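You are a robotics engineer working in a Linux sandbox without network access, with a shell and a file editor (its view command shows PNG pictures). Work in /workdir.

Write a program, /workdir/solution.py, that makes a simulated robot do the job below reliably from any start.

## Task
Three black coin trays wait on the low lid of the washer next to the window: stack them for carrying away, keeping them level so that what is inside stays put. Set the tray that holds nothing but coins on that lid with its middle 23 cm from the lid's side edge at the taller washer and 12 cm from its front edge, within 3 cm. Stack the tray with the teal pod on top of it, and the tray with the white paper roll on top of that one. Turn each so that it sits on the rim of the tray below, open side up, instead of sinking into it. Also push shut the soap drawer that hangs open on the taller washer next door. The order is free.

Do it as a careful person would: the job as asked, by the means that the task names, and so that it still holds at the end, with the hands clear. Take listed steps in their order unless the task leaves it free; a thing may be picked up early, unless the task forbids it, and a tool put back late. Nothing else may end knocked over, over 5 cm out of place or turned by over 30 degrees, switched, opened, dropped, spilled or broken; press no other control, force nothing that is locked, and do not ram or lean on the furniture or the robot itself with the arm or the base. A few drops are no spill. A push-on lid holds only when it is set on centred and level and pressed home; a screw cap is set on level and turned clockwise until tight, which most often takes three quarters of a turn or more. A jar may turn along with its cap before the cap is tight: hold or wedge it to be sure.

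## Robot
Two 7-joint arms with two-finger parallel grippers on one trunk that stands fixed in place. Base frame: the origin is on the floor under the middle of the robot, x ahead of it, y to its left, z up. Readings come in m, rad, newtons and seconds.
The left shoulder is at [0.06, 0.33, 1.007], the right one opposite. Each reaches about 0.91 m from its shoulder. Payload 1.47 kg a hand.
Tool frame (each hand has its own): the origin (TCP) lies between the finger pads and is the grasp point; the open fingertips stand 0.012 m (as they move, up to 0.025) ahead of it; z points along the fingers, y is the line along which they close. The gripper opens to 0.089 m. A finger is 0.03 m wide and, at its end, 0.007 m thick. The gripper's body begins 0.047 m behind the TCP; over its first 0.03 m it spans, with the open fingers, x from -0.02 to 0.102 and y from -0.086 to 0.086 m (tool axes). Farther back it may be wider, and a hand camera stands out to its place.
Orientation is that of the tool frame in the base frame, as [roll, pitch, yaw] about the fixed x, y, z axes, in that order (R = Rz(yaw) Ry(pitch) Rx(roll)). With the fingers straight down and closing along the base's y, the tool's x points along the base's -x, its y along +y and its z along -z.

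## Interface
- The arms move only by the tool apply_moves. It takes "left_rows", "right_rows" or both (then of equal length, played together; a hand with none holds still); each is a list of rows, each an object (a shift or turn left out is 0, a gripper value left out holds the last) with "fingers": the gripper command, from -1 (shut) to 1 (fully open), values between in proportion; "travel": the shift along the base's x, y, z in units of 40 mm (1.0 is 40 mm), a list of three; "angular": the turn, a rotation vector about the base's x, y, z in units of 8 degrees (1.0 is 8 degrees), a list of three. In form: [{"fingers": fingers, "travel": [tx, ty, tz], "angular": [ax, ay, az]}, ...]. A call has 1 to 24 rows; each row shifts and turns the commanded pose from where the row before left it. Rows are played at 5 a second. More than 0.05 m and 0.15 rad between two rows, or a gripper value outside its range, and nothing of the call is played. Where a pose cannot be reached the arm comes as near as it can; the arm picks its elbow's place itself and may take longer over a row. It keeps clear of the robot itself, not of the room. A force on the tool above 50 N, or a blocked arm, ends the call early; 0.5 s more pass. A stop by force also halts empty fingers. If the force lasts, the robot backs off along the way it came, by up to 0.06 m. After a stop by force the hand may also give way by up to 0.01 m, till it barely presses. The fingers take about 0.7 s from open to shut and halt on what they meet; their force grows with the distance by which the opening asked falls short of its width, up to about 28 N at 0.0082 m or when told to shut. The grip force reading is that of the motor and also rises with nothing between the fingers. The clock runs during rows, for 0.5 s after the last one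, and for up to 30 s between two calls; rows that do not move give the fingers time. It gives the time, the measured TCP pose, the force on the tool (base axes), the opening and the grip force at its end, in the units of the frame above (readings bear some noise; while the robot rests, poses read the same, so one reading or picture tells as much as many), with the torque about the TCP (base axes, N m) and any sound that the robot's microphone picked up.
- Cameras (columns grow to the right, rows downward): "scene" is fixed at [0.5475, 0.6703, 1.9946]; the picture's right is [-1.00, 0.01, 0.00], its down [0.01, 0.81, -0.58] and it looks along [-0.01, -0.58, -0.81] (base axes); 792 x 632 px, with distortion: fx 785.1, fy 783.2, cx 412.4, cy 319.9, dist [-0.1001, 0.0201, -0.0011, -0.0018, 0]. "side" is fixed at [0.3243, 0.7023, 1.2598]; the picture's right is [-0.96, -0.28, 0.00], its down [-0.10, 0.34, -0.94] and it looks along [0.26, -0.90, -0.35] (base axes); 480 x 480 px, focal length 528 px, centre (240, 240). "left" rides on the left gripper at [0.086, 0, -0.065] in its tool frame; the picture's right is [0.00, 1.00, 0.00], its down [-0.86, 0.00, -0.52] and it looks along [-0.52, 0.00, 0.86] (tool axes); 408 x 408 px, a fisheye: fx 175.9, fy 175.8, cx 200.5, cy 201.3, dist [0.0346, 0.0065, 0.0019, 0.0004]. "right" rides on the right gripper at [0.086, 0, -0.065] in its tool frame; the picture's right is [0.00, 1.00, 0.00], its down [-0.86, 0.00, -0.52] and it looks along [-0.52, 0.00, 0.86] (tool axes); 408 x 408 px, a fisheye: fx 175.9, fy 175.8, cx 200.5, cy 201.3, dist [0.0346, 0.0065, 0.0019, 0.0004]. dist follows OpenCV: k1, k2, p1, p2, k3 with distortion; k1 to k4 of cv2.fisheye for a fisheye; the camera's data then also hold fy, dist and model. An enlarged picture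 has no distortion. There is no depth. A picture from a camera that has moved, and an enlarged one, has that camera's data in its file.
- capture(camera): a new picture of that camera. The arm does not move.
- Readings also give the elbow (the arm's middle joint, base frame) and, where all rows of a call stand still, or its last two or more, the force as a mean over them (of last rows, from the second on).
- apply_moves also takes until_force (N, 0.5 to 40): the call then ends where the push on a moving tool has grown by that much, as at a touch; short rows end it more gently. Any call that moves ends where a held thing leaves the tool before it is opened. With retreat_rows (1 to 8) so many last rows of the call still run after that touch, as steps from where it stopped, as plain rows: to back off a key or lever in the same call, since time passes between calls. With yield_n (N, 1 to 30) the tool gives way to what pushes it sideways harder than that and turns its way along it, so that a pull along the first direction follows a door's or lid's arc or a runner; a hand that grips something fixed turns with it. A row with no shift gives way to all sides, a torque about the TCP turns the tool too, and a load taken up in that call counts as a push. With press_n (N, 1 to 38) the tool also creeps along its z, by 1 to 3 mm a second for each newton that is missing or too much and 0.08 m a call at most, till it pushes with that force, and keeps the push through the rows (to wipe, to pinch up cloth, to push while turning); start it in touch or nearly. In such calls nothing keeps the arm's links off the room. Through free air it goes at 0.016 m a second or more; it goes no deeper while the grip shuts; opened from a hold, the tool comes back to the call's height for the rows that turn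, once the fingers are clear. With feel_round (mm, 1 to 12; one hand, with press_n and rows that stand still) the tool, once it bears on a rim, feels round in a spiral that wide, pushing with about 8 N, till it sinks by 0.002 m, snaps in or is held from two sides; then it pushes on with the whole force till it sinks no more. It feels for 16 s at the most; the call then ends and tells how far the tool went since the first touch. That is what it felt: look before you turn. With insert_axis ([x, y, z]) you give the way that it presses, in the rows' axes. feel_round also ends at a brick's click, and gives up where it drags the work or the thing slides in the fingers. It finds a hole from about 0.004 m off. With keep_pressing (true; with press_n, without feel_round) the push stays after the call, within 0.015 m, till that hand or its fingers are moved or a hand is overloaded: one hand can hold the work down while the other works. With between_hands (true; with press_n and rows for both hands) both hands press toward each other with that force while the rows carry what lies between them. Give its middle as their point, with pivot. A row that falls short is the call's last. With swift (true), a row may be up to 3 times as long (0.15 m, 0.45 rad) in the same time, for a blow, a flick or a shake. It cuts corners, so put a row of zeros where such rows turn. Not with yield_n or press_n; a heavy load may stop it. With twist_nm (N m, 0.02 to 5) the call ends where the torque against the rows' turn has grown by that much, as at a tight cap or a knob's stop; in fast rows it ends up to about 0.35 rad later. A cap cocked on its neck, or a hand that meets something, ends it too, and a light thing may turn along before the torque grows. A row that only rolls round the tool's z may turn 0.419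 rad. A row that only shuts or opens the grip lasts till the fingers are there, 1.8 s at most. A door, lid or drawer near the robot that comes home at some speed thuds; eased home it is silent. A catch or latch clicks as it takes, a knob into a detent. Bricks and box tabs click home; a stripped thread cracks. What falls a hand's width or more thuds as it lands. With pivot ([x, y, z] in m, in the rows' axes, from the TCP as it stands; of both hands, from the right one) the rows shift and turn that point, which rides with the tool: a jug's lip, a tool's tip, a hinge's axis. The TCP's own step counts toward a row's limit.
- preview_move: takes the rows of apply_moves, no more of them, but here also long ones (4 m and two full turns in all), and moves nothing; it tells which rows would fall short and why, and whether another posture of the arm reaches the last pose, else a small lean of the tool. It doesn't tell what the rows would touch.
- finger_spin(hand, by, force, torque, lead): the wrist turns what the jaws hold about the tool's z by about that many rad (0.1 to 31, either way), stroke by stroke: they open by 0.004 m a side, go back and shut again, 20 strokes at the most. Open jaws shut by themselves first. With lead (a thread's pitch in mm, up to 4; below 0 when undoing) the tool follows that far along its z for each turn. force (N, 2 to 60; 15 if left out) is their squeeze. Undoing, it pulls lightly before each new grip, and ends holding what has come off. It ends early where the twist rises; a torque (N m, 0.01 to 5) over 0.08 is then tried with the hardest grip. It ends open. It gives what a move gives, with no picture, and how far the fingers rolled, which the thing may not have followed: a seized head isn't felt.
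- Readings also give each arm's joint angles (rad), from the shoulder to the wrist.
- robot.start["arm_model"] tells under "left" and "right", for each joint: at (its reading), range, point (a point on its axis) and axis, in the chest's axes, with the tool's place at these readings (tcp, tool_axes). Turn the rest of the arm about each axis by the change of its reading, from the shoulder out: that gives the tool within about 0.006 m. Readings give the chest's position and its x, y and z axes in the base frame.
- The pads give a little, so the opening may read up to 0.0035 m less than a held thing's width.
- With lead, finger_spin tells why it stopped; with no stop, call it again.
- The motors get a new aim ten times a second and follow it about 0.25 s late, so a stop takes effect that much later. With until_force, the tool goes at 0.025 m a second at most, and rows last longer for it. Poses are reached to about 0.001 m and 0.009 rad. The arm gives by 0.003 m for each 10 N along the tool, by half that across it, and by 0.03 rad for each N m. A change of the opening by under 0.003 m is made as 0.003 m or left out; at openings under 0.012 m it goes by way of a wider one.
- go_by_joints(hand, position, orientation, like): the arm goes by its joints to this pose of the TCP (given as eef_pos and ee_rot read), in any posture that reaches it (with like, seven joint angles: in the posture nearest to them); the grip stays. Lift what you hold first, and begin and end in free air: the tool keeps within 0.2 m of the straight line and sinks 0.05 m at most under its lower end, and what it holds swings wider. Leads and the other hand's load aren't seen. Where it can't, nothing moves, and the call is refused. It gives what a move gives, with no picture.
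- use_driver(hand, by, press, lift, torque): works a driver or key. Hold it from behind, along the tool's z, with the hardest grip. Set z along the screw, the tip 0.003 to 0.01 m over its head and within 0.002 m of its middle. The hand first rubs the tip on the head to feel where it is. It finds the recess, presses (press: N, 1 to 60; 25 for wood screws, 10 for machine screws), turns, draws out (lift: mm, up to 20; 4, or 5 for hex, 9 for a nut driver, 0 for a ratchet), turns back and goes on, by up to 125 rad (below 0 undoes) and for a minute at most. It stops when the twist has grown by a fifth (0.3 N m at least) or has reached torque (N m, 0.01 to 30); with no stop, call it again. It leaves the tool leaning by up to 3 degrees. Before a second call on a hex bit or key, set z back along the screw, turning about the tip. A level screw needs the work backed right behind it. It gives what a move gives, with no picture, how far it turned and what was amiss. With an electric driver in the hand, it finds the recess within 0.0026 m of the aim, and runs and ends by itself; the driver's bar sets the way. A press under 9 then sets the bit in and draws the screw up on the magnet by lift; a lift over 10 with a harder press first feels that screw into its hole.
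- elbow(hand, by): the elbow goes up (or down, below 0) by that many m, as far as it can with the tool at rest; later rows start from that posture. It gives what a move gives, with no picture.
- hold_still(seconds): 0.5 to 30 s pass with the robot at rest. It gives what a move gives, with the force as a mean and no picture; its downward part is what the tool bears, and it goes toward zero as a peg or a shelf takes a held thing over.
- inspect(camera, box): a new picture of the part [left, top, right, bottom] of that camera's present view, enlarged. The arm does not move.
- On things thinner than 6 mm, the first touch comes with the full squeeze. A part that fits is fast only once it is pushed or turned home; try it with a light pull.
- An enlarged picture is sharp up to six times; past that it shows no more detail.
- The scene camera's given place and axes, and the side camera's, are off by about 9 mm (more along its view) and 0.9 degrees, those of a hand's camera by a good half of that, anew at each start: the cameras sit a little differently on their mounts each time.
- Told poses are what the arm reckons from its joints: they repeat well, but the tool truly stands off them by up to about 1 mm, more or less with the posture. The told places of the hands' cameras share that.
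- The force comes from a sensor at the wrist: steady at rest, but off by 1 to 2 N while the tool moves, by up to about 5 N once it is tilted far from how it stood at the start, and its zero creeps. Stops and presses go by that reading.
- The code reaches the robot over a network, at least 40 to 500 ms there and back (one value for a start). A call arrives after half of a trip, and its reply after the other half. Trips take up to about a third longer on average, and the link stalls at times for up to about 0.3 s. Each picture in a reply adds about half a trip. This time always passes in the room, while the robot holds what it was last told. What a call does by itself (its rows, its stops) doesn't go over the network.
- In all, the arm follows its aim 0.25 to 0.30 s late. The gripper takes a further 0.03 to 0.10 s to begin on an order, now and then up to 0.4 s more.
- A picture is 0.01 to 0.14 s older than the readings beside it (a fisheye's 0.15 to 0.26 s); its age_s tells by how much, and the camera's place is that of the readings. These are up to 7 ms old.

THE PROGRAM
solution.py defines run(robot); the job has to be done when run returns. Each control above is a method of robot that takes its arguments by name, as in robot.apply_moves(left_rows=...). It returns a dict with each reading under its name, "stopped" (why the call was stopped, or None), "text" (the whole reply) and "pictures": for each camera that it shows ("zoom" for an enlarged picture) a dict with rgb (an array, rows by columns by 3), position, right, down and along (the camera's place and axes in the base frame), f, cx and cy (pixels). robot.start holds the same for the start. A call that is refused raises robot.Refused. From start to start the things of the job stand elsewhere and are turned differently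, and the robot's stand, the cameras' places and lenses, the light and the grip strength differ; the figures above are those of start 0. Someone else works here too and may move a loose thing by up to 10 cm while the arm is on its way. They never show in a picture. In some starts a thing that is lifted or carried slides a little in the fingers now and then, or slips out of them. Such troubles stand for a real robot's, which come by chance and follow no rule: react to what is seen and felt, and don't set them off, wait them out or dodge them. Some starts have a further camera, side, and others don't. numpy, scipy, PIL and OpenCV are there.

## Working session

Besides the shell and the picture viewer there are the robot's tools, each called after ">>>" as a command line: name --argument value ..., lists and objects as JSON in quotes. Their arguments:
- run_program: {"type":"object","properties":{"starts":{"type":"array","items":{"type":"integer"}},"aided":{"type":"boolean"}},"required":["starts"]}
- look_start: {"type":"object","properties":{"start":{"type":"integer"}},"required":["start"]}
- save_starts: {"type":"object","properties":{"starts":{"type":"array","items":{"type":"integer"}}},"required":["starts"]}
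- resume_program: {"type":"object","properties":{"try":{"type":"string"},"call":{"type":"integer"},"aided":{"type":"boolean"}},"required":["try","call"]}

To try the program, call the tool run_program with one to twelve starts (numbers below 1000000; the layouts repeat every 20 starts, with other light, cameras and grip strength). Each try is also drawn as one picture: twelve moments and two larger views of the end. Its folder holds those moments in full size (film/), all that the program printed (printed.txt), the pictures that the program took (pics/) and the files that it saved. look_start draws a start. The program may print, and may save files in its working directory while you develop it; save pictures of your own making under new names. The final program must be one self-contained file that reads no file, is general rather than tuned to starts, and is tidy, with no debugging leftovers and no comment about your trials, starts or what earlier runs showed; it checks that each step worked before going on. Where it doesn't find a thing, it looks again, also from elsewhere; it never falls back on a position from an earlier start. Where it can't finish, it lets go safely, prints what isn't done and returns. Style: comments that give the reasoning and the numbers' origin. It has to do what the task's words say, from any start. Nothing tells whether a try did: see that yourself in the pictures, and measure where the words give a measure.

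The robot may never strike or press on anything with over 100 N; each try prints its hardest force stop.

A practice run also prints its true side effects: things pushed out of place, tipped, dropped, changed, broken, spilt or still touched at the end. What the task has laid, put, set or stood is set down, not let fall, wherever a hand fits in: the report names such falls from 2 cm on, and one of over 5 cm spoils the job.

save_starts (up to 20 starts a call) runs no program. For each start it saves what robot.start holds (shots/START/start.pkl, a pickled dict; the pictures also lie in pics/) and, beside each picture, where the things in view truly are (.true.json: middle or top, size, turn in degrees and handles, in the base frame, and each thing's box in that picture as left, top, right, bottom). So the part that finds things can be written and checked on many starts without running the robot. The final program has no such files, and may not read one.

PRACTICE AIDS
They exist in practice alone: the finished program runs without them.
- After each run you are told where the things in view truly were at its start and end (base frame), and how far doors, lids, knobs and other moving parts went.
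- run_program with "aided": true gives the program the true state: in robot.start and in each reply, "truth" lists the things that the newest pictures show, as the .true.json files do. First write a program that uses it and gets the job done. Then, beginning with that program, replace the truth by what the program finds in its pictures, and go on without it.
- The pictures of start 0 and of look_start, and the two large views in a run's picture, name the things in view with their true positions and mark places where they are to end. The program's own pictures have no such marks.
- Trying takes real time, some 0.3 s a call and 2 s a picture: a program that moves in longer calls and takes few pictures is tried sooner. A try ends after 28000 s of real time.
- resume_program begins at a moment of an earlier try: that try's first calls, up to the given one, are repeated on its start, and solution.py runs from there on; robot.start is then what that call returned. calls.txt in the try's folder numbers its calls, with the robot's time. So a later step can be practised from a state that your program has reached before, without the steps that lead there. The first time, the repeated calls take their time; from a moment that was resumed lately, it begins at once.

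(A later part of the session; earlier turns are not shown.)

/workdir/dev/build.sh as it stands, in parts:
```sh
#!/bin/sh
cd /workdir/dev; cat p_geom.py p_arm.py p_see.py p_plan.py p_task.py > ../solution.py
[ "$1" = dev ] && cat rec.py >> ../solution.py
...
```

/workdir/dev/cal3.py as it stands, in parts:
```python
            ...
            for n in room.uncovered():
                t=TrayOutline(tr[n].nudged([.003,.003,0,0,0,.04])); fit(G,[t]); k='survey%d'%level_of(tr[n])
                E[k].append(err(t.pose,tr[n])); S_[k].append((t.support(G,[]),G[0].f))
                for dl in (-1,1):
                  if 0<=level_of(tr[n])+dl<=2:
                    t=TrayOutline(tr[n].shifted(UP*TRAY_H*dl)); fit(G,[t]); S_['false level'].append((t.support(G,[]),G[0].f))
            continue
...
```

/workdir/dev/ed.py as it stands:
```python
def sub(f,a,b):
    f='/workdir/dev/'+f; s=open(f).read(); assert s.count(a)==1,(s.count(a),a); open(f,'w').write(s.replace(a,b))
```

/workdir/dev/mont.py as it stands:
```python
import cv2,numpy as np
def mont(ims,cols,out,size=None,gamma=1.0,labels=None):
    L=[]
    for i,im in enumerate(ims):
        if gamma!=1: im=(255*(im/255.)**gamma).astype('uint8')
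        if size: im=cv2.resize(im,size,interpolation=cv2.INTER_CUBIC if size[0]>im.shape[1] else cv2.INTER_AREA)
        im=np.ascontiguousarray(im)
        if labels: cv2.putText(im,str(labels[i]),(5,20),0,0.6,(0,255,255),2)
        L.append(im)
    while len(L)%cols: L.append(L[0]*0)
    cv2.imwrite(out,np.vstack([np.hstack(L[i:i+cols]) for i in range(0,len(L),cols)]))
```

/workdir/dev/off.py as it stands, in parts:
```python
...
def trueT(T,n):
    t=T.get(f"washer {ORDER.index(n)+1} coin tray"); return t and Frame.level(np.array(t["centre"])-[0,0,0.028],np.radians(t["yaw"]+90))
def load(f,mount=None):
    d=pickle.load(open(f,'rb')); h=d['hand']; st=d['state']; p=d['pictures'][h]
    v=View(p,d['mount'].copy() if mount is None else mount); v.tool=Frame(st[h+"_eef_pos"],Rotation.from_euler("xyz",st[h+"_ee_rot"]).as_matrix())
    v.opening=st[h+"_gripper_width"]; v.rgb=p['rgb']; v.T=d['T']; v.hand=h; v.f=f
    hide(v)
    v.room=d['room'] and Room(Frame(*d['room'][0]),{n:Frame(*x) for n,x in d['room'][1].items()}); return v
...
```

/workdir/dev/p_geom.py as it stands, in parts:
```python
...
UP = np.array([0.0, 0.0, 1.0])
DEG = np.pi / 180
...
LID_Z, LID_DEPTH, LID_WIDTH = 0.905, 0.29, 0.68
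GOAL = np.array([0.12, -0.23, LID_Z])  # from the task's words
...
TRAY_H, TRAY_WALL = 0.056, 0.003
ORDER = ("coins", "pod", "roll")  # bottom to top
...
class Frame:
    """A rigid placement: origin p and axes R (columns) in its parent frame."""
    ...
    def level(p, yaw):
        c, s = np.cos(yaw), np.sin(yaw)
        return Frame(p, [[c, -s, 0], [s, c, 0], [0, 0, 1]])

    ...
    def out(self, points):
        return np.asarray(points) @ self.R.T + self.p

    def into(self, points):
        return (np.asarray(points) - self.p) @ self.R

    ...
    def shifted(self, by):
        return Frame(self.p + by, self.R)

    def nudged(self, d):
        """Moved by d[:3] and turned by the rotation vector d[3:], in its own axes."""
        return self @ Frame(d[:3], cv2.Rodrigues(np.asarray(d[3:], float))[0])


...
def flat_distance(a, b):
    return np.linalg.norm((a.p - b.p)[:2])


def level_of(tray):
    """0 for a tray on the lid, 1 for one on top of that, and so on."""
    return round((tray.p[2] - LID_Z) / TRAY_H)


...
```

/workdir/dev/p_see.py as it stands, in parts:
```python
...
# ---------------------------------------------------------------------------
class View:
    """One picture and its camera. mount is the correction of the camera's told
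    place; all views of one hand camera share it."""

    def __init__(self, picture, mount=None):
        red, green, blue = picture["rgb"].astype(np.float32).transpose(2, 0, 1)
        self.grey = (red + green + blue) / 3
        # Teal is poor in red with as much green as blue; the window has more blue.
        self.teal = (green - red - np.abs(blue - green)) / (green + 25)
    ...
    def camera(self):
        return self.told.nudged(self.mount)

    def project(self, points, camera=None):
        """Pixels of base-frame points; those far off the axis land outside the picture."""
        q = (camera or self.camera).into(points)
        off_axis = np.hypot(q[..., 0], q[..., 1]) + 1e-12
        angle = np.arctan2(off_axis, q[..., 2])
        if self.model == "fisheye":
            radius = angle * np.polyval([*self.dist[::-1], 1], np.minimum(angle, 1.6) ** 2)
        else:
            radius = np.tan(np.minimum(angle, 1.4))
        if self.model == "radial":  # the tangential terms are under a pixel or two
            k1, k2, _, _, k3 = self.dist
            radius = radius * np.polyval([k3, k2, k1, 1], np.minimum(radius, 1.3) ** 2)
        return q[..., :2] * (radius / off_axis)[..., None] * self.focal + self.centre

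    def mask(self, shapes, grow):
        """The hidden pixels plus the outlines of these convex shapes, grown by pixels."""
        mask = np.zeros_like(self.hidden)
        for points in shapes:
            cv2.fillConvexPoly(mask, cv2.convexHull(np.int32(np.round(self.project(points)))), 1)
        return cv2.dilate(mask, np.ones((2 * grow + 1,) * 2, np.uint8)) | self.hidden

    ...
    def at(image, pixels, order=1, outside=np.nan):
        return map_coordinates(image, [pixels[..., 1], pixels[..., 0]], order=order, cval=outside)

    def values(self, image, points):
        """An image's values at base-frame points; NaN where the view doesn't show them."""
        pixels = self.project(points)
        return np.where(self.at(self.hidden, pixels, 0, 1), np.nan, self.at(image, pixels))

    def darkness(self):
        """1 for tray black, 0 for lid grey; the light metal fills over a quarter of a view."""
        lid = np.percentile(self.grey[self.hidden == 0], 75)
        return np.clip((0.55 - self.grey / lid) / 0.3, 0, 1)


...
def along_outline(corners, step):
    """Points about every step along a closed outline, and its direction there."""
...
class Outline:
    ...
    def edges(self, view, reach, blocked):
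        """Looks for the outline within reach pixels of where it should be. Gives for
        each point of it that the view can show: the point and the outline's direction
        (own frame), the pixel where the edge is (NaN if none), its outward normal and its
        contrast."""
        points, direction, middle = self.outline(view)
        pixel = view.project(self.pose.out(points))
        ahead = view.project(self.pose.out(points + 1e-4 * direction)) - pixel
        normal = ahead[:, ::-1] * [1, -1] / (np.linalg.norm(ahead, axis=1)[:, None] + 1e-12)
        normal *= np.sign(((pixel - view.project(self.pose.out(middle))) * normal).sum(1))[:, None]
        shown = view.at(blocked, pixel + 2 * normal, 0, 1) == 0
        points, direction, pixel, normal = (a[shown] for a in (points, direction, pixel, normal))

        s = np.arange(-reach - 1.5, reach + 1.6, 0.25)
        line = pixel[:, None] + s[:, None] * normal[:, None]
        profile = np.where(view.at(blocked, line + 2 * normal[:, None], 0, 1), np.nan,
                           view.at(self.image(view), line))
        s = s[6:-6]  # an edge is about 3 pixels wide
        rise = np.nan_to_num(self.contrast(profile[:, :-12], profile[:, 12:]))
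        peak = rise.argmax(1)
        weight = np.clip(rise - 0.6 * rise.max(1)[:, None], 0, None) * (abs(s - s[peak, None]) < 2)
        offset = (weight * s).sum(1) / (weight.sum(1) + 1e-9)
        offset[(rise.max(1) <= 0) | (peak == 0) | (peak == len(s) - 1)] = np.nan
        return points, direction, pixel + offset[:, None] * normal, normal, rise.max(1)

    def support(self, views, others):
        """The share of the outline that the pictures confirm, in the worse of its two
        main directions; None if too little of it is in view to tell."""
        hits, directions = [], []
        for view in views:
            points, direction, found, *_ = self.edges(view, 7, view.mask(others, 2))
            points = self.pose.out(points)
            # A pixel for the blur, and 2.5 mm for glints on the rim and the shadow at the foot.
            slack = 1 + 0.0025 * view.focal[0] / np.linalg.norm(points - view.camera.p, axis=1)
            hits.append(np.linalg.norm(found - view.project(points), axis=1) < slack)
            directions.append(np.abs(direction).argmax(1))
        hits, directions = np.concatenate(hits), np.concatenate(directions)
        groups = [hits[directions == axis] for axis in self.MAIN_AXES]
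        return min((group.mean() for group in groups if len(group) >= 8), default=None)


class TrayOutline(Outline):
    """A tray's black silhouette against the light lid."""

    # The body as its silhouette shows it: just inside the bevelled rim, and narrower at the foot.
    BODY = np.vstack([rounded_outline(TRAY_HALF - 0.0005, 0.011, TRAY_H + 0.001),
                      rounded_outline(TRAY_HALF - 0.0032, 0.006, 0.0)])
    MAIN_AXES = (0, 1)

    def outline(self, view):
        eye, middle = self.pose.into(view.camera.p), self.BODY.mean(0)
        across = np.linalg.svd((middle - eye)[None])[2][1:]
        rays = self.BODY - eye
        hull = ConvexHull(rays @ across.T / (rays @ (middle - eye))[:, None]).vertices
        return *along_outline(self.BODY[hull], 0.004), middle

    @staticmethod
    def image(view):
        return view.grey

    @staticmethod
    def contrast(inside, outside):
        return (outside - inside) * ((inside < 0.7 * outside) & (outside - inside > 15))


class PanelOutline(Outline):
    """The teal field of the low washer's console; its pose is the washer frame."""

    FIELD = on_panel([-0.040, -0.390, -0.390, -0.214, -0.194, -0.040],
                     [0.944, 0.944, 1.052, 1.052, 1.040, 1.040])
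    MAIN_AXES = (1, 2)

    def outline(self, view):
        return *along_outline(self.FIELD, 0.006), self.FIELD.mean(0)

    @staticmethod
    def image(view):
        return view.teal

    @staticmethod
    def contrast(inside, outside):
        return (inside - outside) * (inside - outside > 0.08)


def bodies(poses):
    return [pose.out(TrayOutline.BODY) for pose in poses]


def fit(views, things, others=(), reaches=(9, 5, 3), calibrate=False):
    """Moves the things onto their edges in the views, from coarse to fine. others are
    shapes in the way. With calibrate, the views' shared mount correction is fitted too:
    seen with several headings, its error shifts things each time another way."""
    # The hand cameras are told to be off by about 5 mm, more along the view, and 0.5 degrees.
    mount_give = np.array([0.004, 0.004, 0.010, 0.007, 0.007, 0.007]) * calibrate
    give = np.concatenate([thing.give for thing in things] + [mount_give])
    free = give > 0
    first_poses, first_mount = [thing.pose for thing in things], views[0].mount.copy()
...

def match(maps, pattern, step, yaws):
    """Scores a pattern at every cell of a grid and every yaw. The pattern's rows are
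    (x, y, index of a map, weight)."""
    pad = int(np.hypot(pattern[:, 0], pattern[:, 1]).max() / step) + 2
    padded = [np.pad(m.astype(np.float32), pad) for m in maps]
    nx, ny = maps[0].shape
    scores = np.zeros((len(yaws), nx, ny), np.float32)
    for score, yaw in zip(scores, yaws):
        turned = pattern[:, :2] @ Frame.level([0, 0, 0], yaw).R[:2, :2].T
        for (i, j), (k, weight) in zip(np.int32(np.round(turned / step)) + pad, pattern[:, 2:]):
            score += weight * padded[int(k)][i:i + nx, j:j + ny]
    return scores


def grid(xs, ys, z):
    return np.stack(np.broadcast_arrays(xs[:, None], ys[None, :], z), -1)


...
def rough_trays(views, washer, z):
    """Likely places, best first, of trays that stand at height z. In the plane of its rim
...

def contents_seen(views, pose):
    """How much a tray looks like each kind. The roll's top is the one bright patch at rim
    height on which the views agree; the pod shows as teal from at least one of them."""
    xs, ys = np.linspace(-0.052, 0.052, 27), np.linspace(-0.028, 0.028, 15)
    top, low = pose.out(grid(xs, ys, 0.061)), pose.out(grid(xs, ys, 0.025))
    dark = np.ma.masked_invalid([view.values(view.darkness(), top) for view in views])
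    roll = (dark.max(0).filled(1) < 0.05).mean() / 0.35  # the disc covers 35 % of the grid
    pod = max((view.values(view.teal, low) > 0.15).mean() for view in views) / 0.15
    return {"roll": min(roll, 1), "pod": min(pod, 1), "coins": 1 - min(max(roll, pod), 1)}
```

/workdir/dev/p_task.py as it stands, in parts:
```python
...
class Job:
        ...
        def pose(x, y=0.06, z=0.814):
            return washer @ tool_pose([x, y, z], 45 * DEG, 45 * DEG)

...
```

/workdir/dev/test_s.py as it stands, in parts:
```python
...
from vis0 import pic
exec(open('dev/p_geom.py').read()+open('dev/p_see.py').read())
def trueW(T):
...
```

View /workdir/dev/m0.png

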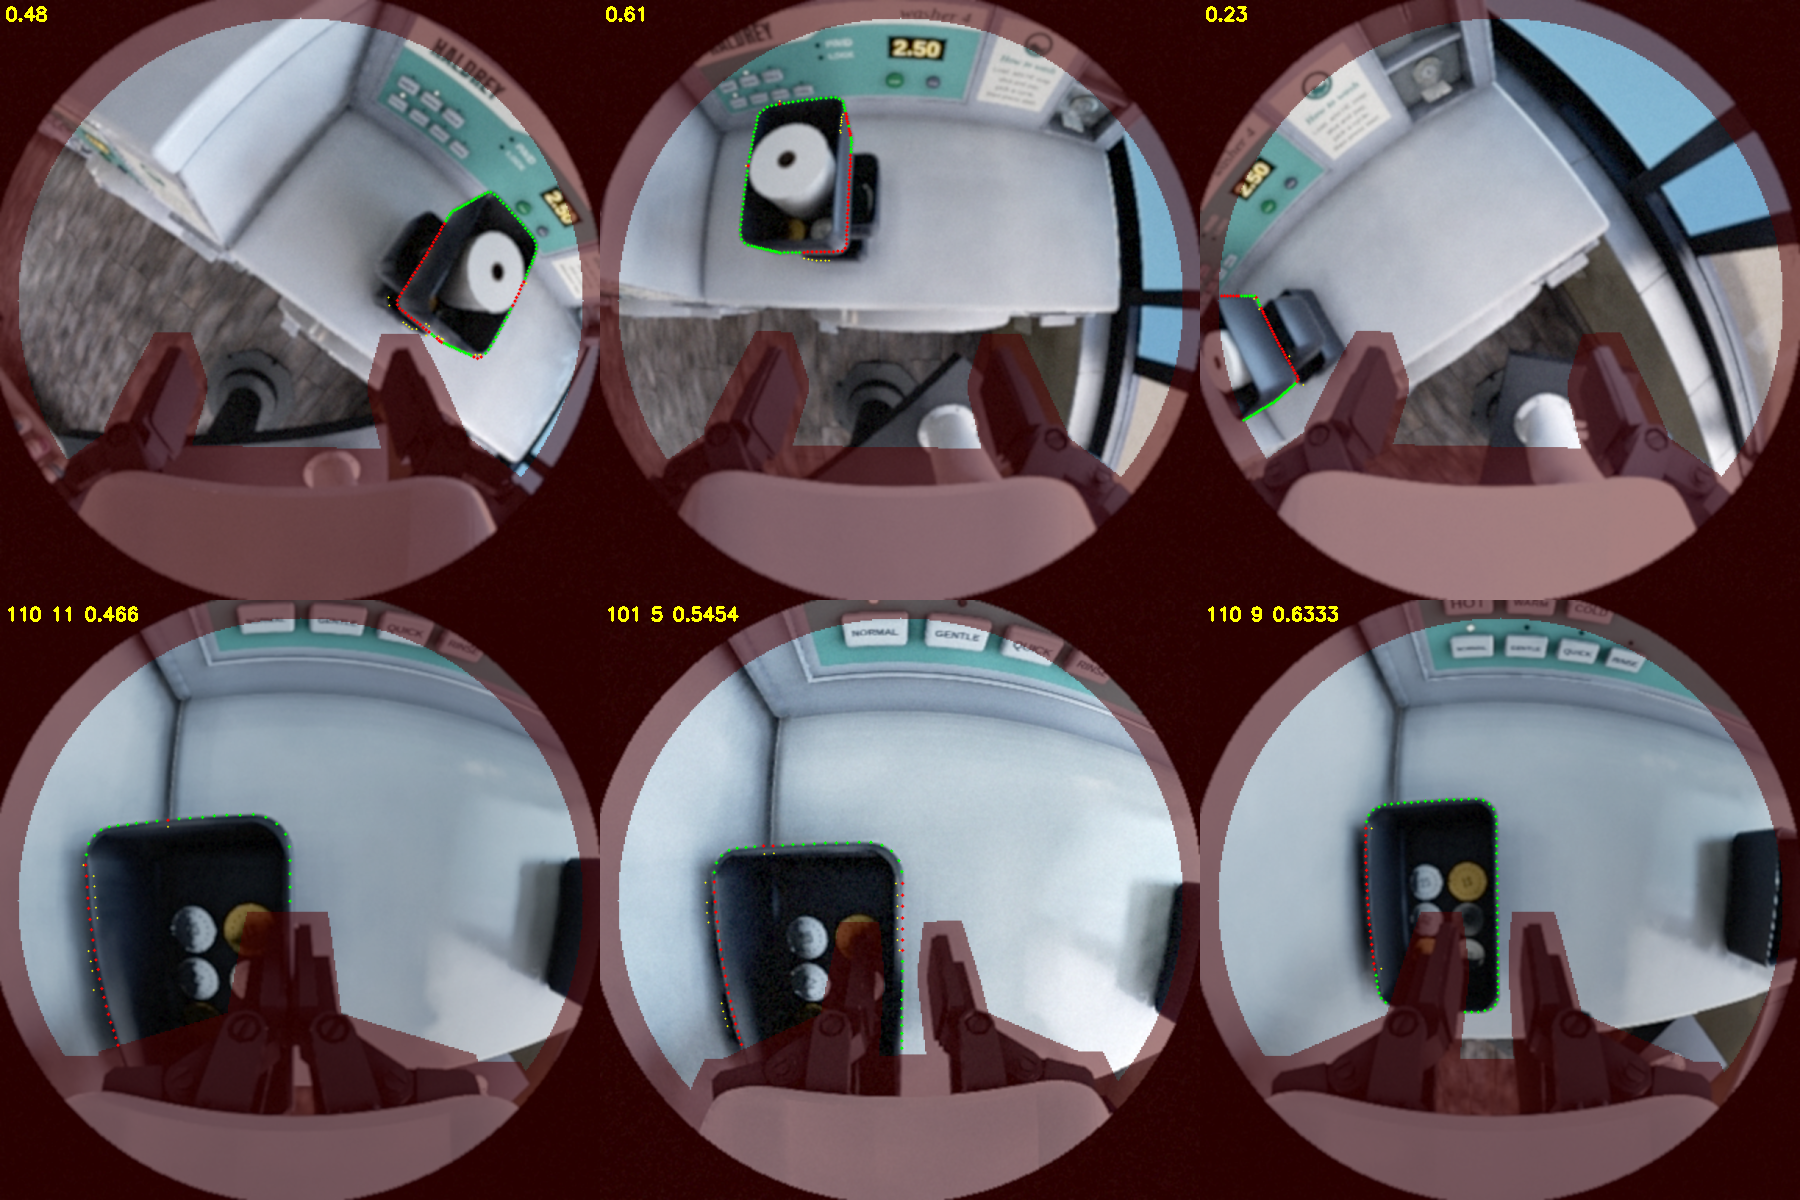

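```bash
cd /workdir; python - <<'E'
import sys; sys.path.insert(0,'dev')
from ed import sub
sub('p_see.py',"** POW","** 2")
sub('p_see.py',"""        points, direction, middle = self.outline(view)
""","""        points, direction = self.outline(view)
""")
sub('p_see.py',"view.project(self.pose.out(middle)))","view.project(self.pose.out(self.MIDDLE)))")
s=open('dev/p_see.py').read(); a=s.index('    def support('); b=s.index('class TrayOutline')
s=s[:a]+'''    def support(self, views, others):
        """How well the pictures confirm the pose, from 0 to 1; None if they show too little.
        Of two opposite sides one may be lost in shadow, so the better one counts; of the two
        directions, the worse."""
        marks = []
        for view in views:
            points, direction, found, *_ = self.edges(view, 7, view.mask(others, 2))
            placed = self.pose.out(points)
            # A pixel for the blur, and 2.5 mm for glints on the rim and shadow at the foot.
            slack = 1 + 0.0025 * view.focal[0] / np.linalg.norm(placed - view.camera.p, axis=1)
            marks.append((np.linalg.norm(found - view.project(placed), axis=1) < slack,
                          np.abs(direction).argmax(1), points > self.MIDDLE))
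        hit, along, beyond = map(np.concatenate, zip(*marks))
        shares = []
        for axis, across in itertools.permutations(self.AXES):
            sides = [hit[(along == axis) & (beyond[:, across] == side)] for side in (False, True)]
            shares.append([side.mean() for side in sides if len(side) >= 8])
        return min((max(pair) for pair in shares if pair), default=None)


'''+s[b:]
open('dev/p_see.py','w').write(s)
sub('p_see.py',"    MAIN_AXES = (0, 1)\n","    MIDDLE, AXES = BODY.mean(0), (0, 1)\n")
sub('p_see.py',"    MAIN_AXES = (1, 2)\n","    MIDDLE, AXES = FIELD.mean(0), (1, 2)\n")
sub('p_see.py',"""        eye, middle = self.pose.into(view.camera.p), self.BODY.mean(0)
        across = np.linalg.svd((middle - eye)[None])[2][1:]
        rays = self.BODY - eye
        hull = ConvexHull(rays @ across.T / (rays @ (middle - eye))[:, None]).vertices
        return *along_outline(self.BODY[hull], 0.004), middle
""","""        eye = self.pose.into(view.camera.p)
        rays, ahead = self.BODY - eye, self.MIDDLE - eye
        across = np.linalg.svd(ahead[None])[2][1:]
        hull = ConvexHull(rays @ across.T / (rays @ ahead)[:, None]).vertices
        return along_outline(self.BODY[hull], 0.003)
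""")
sub('p_see.py',"return *along_outline(self.FIELD, 0.006), self.FIELD.mean(0)","return along_outline(self.FIELD, 0.006)")
sub('p_see.py',"def fit(views",'''def bodies_under(pose):
    """The trays that one at this height would stand on, crosswise."""
    return bodies(pose @ Frame.level(-UP * TRAY_H * k, k * 90 * DEG)
                  for k in range(1, level_of(pose) + 1))


def fit(views''')
sub('cal3.py',"fit(G,[t]); k='survey%d'","fit(G,[t],bodies_under(t.pose)); k='survey%d'")
sub('cal3.py',"S_[k].append((t.support(G,[]),G[0].f))","S_[k].append((t.support(G,bodies_under(t.pose)),G[0].f))")
sub('cal3.py',"fit(G,[t]); S_['false level'].append((t.support(G,[]),G[0].f))","fit(G,[t],bodies_under(t.pose)); S_['false level'].append((t.support(G,bodies_under(t.pose)) or 0,G[0].f))")
E
python dev/cal3.py 2
```

```text
POW 2.0
   carry n36 mean [ 0.6  0.6  0.  -0. ] sd [0.8 1.4 0.  0.5] max [2.6 3.3 0.  0.8]
   grasp n58 mean [ 0.5  0.3  0.  -0.1] sd [0.7 1.4 0.  0.4] max [2.  2.6 0.  0.9]
   grasp_low n56 mean [ 0.5 -0.1  0.   0. ] sd [0.8 1.3 0.  0.3] max [3.2 2.7 0.  0.7]
   hold n1 mean [ 0.2 -1.5 -1.3 -0. ] sd [0. 0. 0. 0.] max [0.2 1.5 1.3 0. ]
   hold tilt n79 mean [0.2 0.6 0.1 0. ] sd [0.3 0.7 0.4 0. ] max [1.2 3.3 1.  0. ]
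   hold_low n78 mean [0.1 0.4 0.4 0.1] sd [0.8 1.3 0.9 0.4] max [2.3 2.9 2.6 1. ]
   lid n1 mean [-1.5 -1.9  0.  -0.3] sd [0. 0. 0. 0.] max [1.5 1.9 0.  0.3]
   survey0 n97 mean [-0.1  0.6  0.  -0.2] sd [1.  2.  0.  0.4] max [2.5 4.6 0.  1.8]
   survey1 n4 mean [-1.9 -0.2  0.  -0.3] sd [0.8 0.4 0.  0.6] max [3.  0.5 0.  0.8]
   survey2 n15 mean [-0.3  1.1  0.  -0.2] sd [0.8 1.7 0.  0.6] max [2.1 4.  0.  1.3]
   washer n14 mean [0.1 0.3 0.  0.2] sd [0.9 2.1 0.  0.3] max [2.  3.9 0.  0.7]
   sup carry 36 median 1.00 [(1.0, '100/08'), (1.0, '100/13'), (1.0, '100/18'), (1.0, '119/16'), (1.0, '119/21')]
   sup false carry 31 median 0.05 [(0.62, '100/18'), (0.6, '102/25'), (0.57, '100/18'), (0.48, '106/08'), (0.39, '108/08')]
   sup false grasp 30 median 0.07 [(0.67, '109/09'), (0.64, '103/13'), (0.61, '117/19'), (0.58, '101/15'), (0.46, '100/04')]
   sup false grasp_low 94 median 0.00 [(0.55, '108/05'), (0.52, '109/15'), (0.44, '110/15'), (0.43, '112/05'), (0.36, '106/15')]
   sup false level 120 median 0.19 [(0.58, '103/05'), (0.52, '117/01'), (0.52, '101/12'), (0.5, '101/16'), (0.48, '101/26')]
   sup grasp 58 median 1.00 [(1.0, '100/04'), (1.0, '100/09'), (1.0, '100/14'), (1.0, '119/12'), (1.0, '119/17')]
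   sup grasp_low 56 median 1.00 [(0.91, '101/05'), (0.91, '101/30'), (0.95, '101/10'), (0.95, '104/15'), (0.95, '110/05')]
   sup hold 1 median 1.00 [(1.0, '107/17')]
   sup hold_low 78 median 1.00 [(0.94, '107/07'), (0.95, '101/11'), (0.95, '105/06'), (0.95, '107/06'), (0.95, '108/06')]
   sup lid 1 median 1.00 [(1.0, '107/30')]
   sup survey0 97 median 0.99 [(0.78, '104/06'), (0.78, '104/16'), (0.78, '104/26'), (0.78, '117/11'), (0.79, '104/01')]
   sup survey1 4 median 0.97 [(0.94, '112/14'), (0.96, '104/26'), (0.98, '108/16'), (0.98, '108/21')]
   sup survey2 15 median 1.00 [(0.94, '117/34'), (0.96, '109/19'), (0.98, '105/19'), (0.98, '106/19'), (0.98, '104/34')]
```

```bash
cd /workdir; python - <<'E'
import sys; sys.path.insert(0,'dev')
from ed import sub
s=open('dev/p_see.py').read(); a=s.index('def fit(views'); b=s.index('def match(')
s=s[:a]+'''def fit(views, thing, others, reaches, calibrate=False):
    """Moves a thing onto its edges in the views, from coarse to fine, and gives its support.
    others are shapes in the way. With calibrate, the views' shared mount correction is fitted
    too: seen with several headings, its error shifts the thing each time another way."""
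    # The hand cameras are told to be off by about 5 mm, more along the view, and 0.5 degrees.
    give = np.r_[thing.give, np.array([0.004, 0.004, 0.010, 0.007, 0.007, 0.007]) * calibrate]
    free, first_pose, first_mount = give > 0, thing.pose, views[0].mount.copy()

    def place(x):
        d = np.zeros(len(give))
        d[free] = x * give[free]
        thing.pose, views[0].mount[:] = first_pose.nudged(d[:6]), first_mount + d[6:]

    def misfit(x, marks, scale):
        place(x)
        terms = [x]
        for view, (points, _, found, normal, contrast) in zip(views, marks):
            off = np.nan_to_num(((view.project(thing.pose.out(points)) - found) * normal).sum(1))
            # Faint edges lie in shadow, which displaces them; Cauchy's loss mutes stray ones.
            weight = (contrast / contrast.max(initial=0.01)) ** 2
            terms.append(weight * np.sign(off) * np.sqrt(np.log1p((off / scale) ** 2)))
        return np.concatenate(terms)

    x = np.zeros(free.sum())
    for reach in reaches:
        marks = [thing.edges(view, reach, view.mask(others, 2)) for view in views]
        x = least_squares(misfit, x, args=(marks, reach / 4), method="lm", ftol=1e-4).x
        place(x)
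    return thing.support(views, others)


'''+s[b:]
s=s.replace("None if they show too little.","0 also if they show too little.").replace("if pair), default=None)","if pair), default=0)")
s=s.replace("""    def project(self, points, camera=None):""","""    def project(self, points):""").replace("(camera or self.camera).into","self.camera.into")
s+='''

def stray_black(view, washer, shapes):
    """The area of the lid (square metres) that looks tray black outside these shapes."""
    step = 0.01
    pixels = view.project(washer.out(grid(np.arange(0.02, LID_DEPTH - 0.02, step),
                                          np.arange(0.03 - LID_WIDTH, -0.02, step), LID_Z)))
    black = view.at(view.darkness(), pixels) > 0.95
    return (black & (view.at(view.mask(shapes, 8), pixels, 0, 1) == 0)).sum() * step ** 2
'''
open('dev/p_see.py','w').write(s)
E
cat > dev/stray.py <<'E'
import sys; sys.path.insert(0,'dev')
from off import *
rng=np.random.default_rng(0); A=[];B=[]
for r in sorted(glob.glob(f'runs/{sys.argv[1]}_start*')):
    for f in sorted(glob.glob(r+'/*.pkl'))[:30]:
        if 'look_over' in f: continue
        v=load(f); tr={n:trueT(v.T,n) for n in ORDER}; W=v.room.washer
        A.append((round(stray_black(v,W,bodies(tr.values()))*1e4),f[14:]))
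        if 'hold' in f:
          n=min(ORDER,key=lambda n:np.linalg.norm(tr[n].p+UP*0.05-v.tool.p))
          if flat_distance(tr[n],W@Frame.level(GOAL,0))>0.05:
            for o in ORDER:
                if o!=n and abs(W.into(tr[o].p)[1]+0.23)<0.13:
                    a=rng.uniform(0,6.3); t2=dict(tr); t2[o]=tr[o].shifted(0.06*np.array([np.cos(a),np.sin(a),0]))
                    B.append((n,o,round(stray_black(v,W,bodies(t2.values()))*1e4)))
print(len(A),sorted(A)[::-1][:12])
for k in sorted(set(b[:2] for b in B)): print(k,sorted(b[2] for b in B if b[:2]==k))
E
python dev/stray.py 009; grep -n -B12 -A3 "slid in" runs/009_start102/log.txt | cut -c1-150
```

```text
198 [(17, '110/13_carry.pkl'), (12, '107/08_carry.pkl'), (11, '110/19_grasp.pkl'), (11, '110/14_grasp.pkl'), (11, '110/12_check_hold.pkl'), (11, '109/08_carry.pkl'), (11, '107/21_grasp.pkl'), (11, '103/12_carry.pkl'), (11, '102/08_carry.pkl'), (10, '117/07_check_hold.pkl'), (10, '105/09_grasp.pkl'), (9, '107/27_grasp.pkl')]
('coins', 'pod') [0, 12, 32, 33, 36, 36, 45, 45, 54, 60, 60, 82]
('pod', 'coins') [19, 20, 20, 23, 28, 28, 31, 74, 76, 80, 80, 84, 84, 90, 97]
('roll', 'coins') [2, 3, 5, 15, 19, 19, 20, 29]
('roll', 'pod') [0, 0, 0, 1, 2, 4, 8, 18]
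89-HELD ('pod err [ 0.9 -1.  -0.7] -0.2 tilt 1.1/0', array([0.0025, 0.0183]))
90-    support Tray 0.93
91-STANDS True coins err [ 1.  -1.5  0. ] -0.2 tilt 0.0/0
92-  #55 t110 r n20 f W[ 0.1184 -0.2309  1.0225] F[0.5, -0.4, 2.2] w0.0765  
93-  PIC 12_check_hold
94-    support Tray 1.0
95-HELD ('pod err [-0.5 -2.5  1. ] -0.3 tilt 0.4/0', array([0.0214, 0.0109]))
96-  #57 t116 r n20 f W[ 0.1301 -0.3512  1.021 ] F[0.1, 0.0, -0.9] w0.0762  
97-  #58 t121 r n24 f3 W[ 0.1302 -0.3509  0.9731] F[0.2, -0.1, -0.8] w0.0762  
98-  #59 t122 r n17 f3 W[ 0.1302 -0.3509  0.9727] F[0.3, -0.1, 0.3] w0.0762 stopped in row 2 (right hand): the force on the tool changed by as muc 
99-  #60 t124 r n3 f W[ 0.1301 -0.351   0.9727] F[0.1, -0.2, 0.6] w0.089  
100-  #61 t125 r n5 f W[ 0.1303 -0.3516  1.0328] F[0.1, -0.1, 0.4] w0.089  
101:!! make_a_move Surprise('the pod tray slid in the fingers')
102-  #62 t128 r n9 f W[-0.0205 -0.4693  1.1402] F[-0.1, -0.2, 0.1] w0.089  
103-  PIC 13_look_over_lid
104-  #64 t131 r n9 f W[-0.0195 -0.3002  1.1401] F[0.1, -0.2, 0.4] w0.089  
```

```bash
cd /workdir; python - <<'E'
s=open('dev/p_see.py').read(); s=s[:s.index('\n\ndef stray_black')]; 
s=s.replace('''def contents_seen''','''def trays_seen(views, guesses, others=()):
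    """The guesses that the views confirm, fitted; of overlapping ones, the best."""
    rated, found = [], []
    for guess in guesses:
        tray = TrayOutline(guess)
        rated.append((fit(views, tray, [*others, *bodies_under(guess)], (9, 5, 3)), tray.pose))
    for support, pose in sorted(rated, key=lambda pair: -pair[0]):
        if support > SEEN and all(flat_distance(pose, other) > 0.07 for other in found):
            found.append(pose)
    return found


def contents_seen''')
s=s.replace('''class View:''','''SEEN = 0.65  # support: a true pose gets 0.8 or more, a false one seldom over 0.5


class View:''')
open('dev/p_see.py','w').write(s)
E
cat > dev/stray.py <<'E'
import sys; sys.path.insert(0,'dev')
from off import *
import collections; C=collections.Counter()
for r in sorted(glob.glob(f'runs/{sys.argv[1]}_start*')):
    for f in sorted(glob.glob(r+'/*.pkl'))[:30]:
        if 'hold' not in f: continue
        v=load(f); tr={n:trueT(v.T,n) for n in ORDER}; W=v.room.washer
        n=min(ORDER,key=lambda n:np.linalg.norm(tr[n].p+UP*0.05-v.tool.p))
        if flat_distance(tr[n],W@Frame.level(GOAL,0))<0.05: continue
        found=trays_seen([v],[p for l in (0,1) for p in rough_trays([v],W,LID_Z+l*TRAY_H)],bodies([tr[n]]))
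        for p in found:
            d=min(flat_distance(p,t) for t in tr.values())
            if d>0.008: print('FALSE',f,round(d,3),W.into(p.p).round(3))
        for o in ORDER:
            if o!=n: C[(n,o,round(flat_distance(tr[n],tr[o])*20)/20,any(flat_distance(p,tr[o])<0.01 for p in found))]+=1
for k in sorted(C): print(k,C[k])
E
python dev/stray.py 009
```

```text
FALSE runs/009_start102/11_check_hold.pkl 0.061 [ 0.146 -0.41   0.961]
FALSE runs/009_start102/18_check_hold.pkl 0.03 [ 0.161 -0.353  0.905]
FALSE runs/009_start102/23_check_hold.pkl 0.048 [ 0.169 -0.531  0.905]
FALSE runs/009_start103/15_check_hold.pkl 0.056 [ 0.152 -0.404  0.961]
FALSE runs/009_start103/20_check_hold.pkl 0.063 [ 0.185 -0.536  0.905]
FALSE runs/009_start104/21_check_hold.pkl 0.036 [ 0.164 -0.346  0.905]
FALSE runs/009_start104/21_check_hold.pkl 0.032 [ 0.143 -0.255  0.905]
FALSE runs/009_start105/11_check_hold.pkl 0.039 [ 0.139 -0.313  0.961]
FALSE runs/009_start105/11_check_hold.pkl 0.057 [ 0.147 -0.407  0.961]
FALSE runs/009_start105/16_check_hold.pkl 0.051 [ 0.163 -0.461  0.905]
FALSE runs/009_start106/11_check_hold.pkl 0.041 [ 0.143 -0.312  0.961]
FALSE runs/009_start107/11_check_hold.pkl 0.036 [ 0.145 -0.258  0.905]
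FALSE runs/009_start107/11_check_hold.pkl 0.053 [ 0.153 -0.399  0.961]
FALSE runs/009_start107/17_check_hold.pkl 0.039 [ 0.147 -0.317  0.961]
FALSE runs/009_start107/23_check_hold.pkl 0.036 [ 0.145 -0.258  0.905]
FALSE runs/009_start107/23_check_hold.pkl 0.052 [ 0.154 -0.4    0.961]
FALSE runs/009_start107/29_check_hold.pkl 0.039 [ 0.148 -0.318  0.961]
FALSE runs/009_start107/29_check_hold.pkl 0.052 [ 0.153 -0.402  0.961]
FALSE runs/009_start108/11_check_hold.pkl 0.038 [ 0.142 -0.315  0.961]
FALSE runs/009_start108/11_check_hold.pkl 0.059 [ 0.15  -0.407  0.961]
FALSE runs/009_start109/11_check_hold.pkl 0.036 [ 0.144 -0.256  0.905]
FALSE runs/009_start109/11_check_hold.pkl 0.035 [ 0.165 -0.352  0.905]
FALSE runs/009_start109/16_check_hold.pkl 0.047 [ 0.161 -0.535  0.905]
FALSE runs/009_start110/21_check_hold.pkl 0.044 [ 0.172 -0.362  0.905]
FALSE runs/009_start110/26_check_hold.pkl 0.064 [ 0.185 -0.532  0.905]
FALSE runs/009_start112/11_check_hold.pkl 0.038 [ 0.168 -0.35   0.905]
FALSE runs/009_start112/19_check_hold.pkl 0.059 [ 0.163 -0.455  0.905]
FALSE runs/009_start117/26_check_hold.pkl 0.06 [ 0.151 -0.408  0.961]
('coins', 'pod', 0.25, False) 8
('coins', 'pod', 0.3, False) 4
('coins', 'roll', 0.4, False) 8
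('coins', 'roll', 0.45, False) 4
('pod', 'coins', 0.1, False) 12
('pod', 'coins', 0.1, True) 3
('pod', 'roll', 0.15, True) 15
('roll', 'coins', 0.25, False) 8
('roll', 'pod', 0.25, False) 8
```

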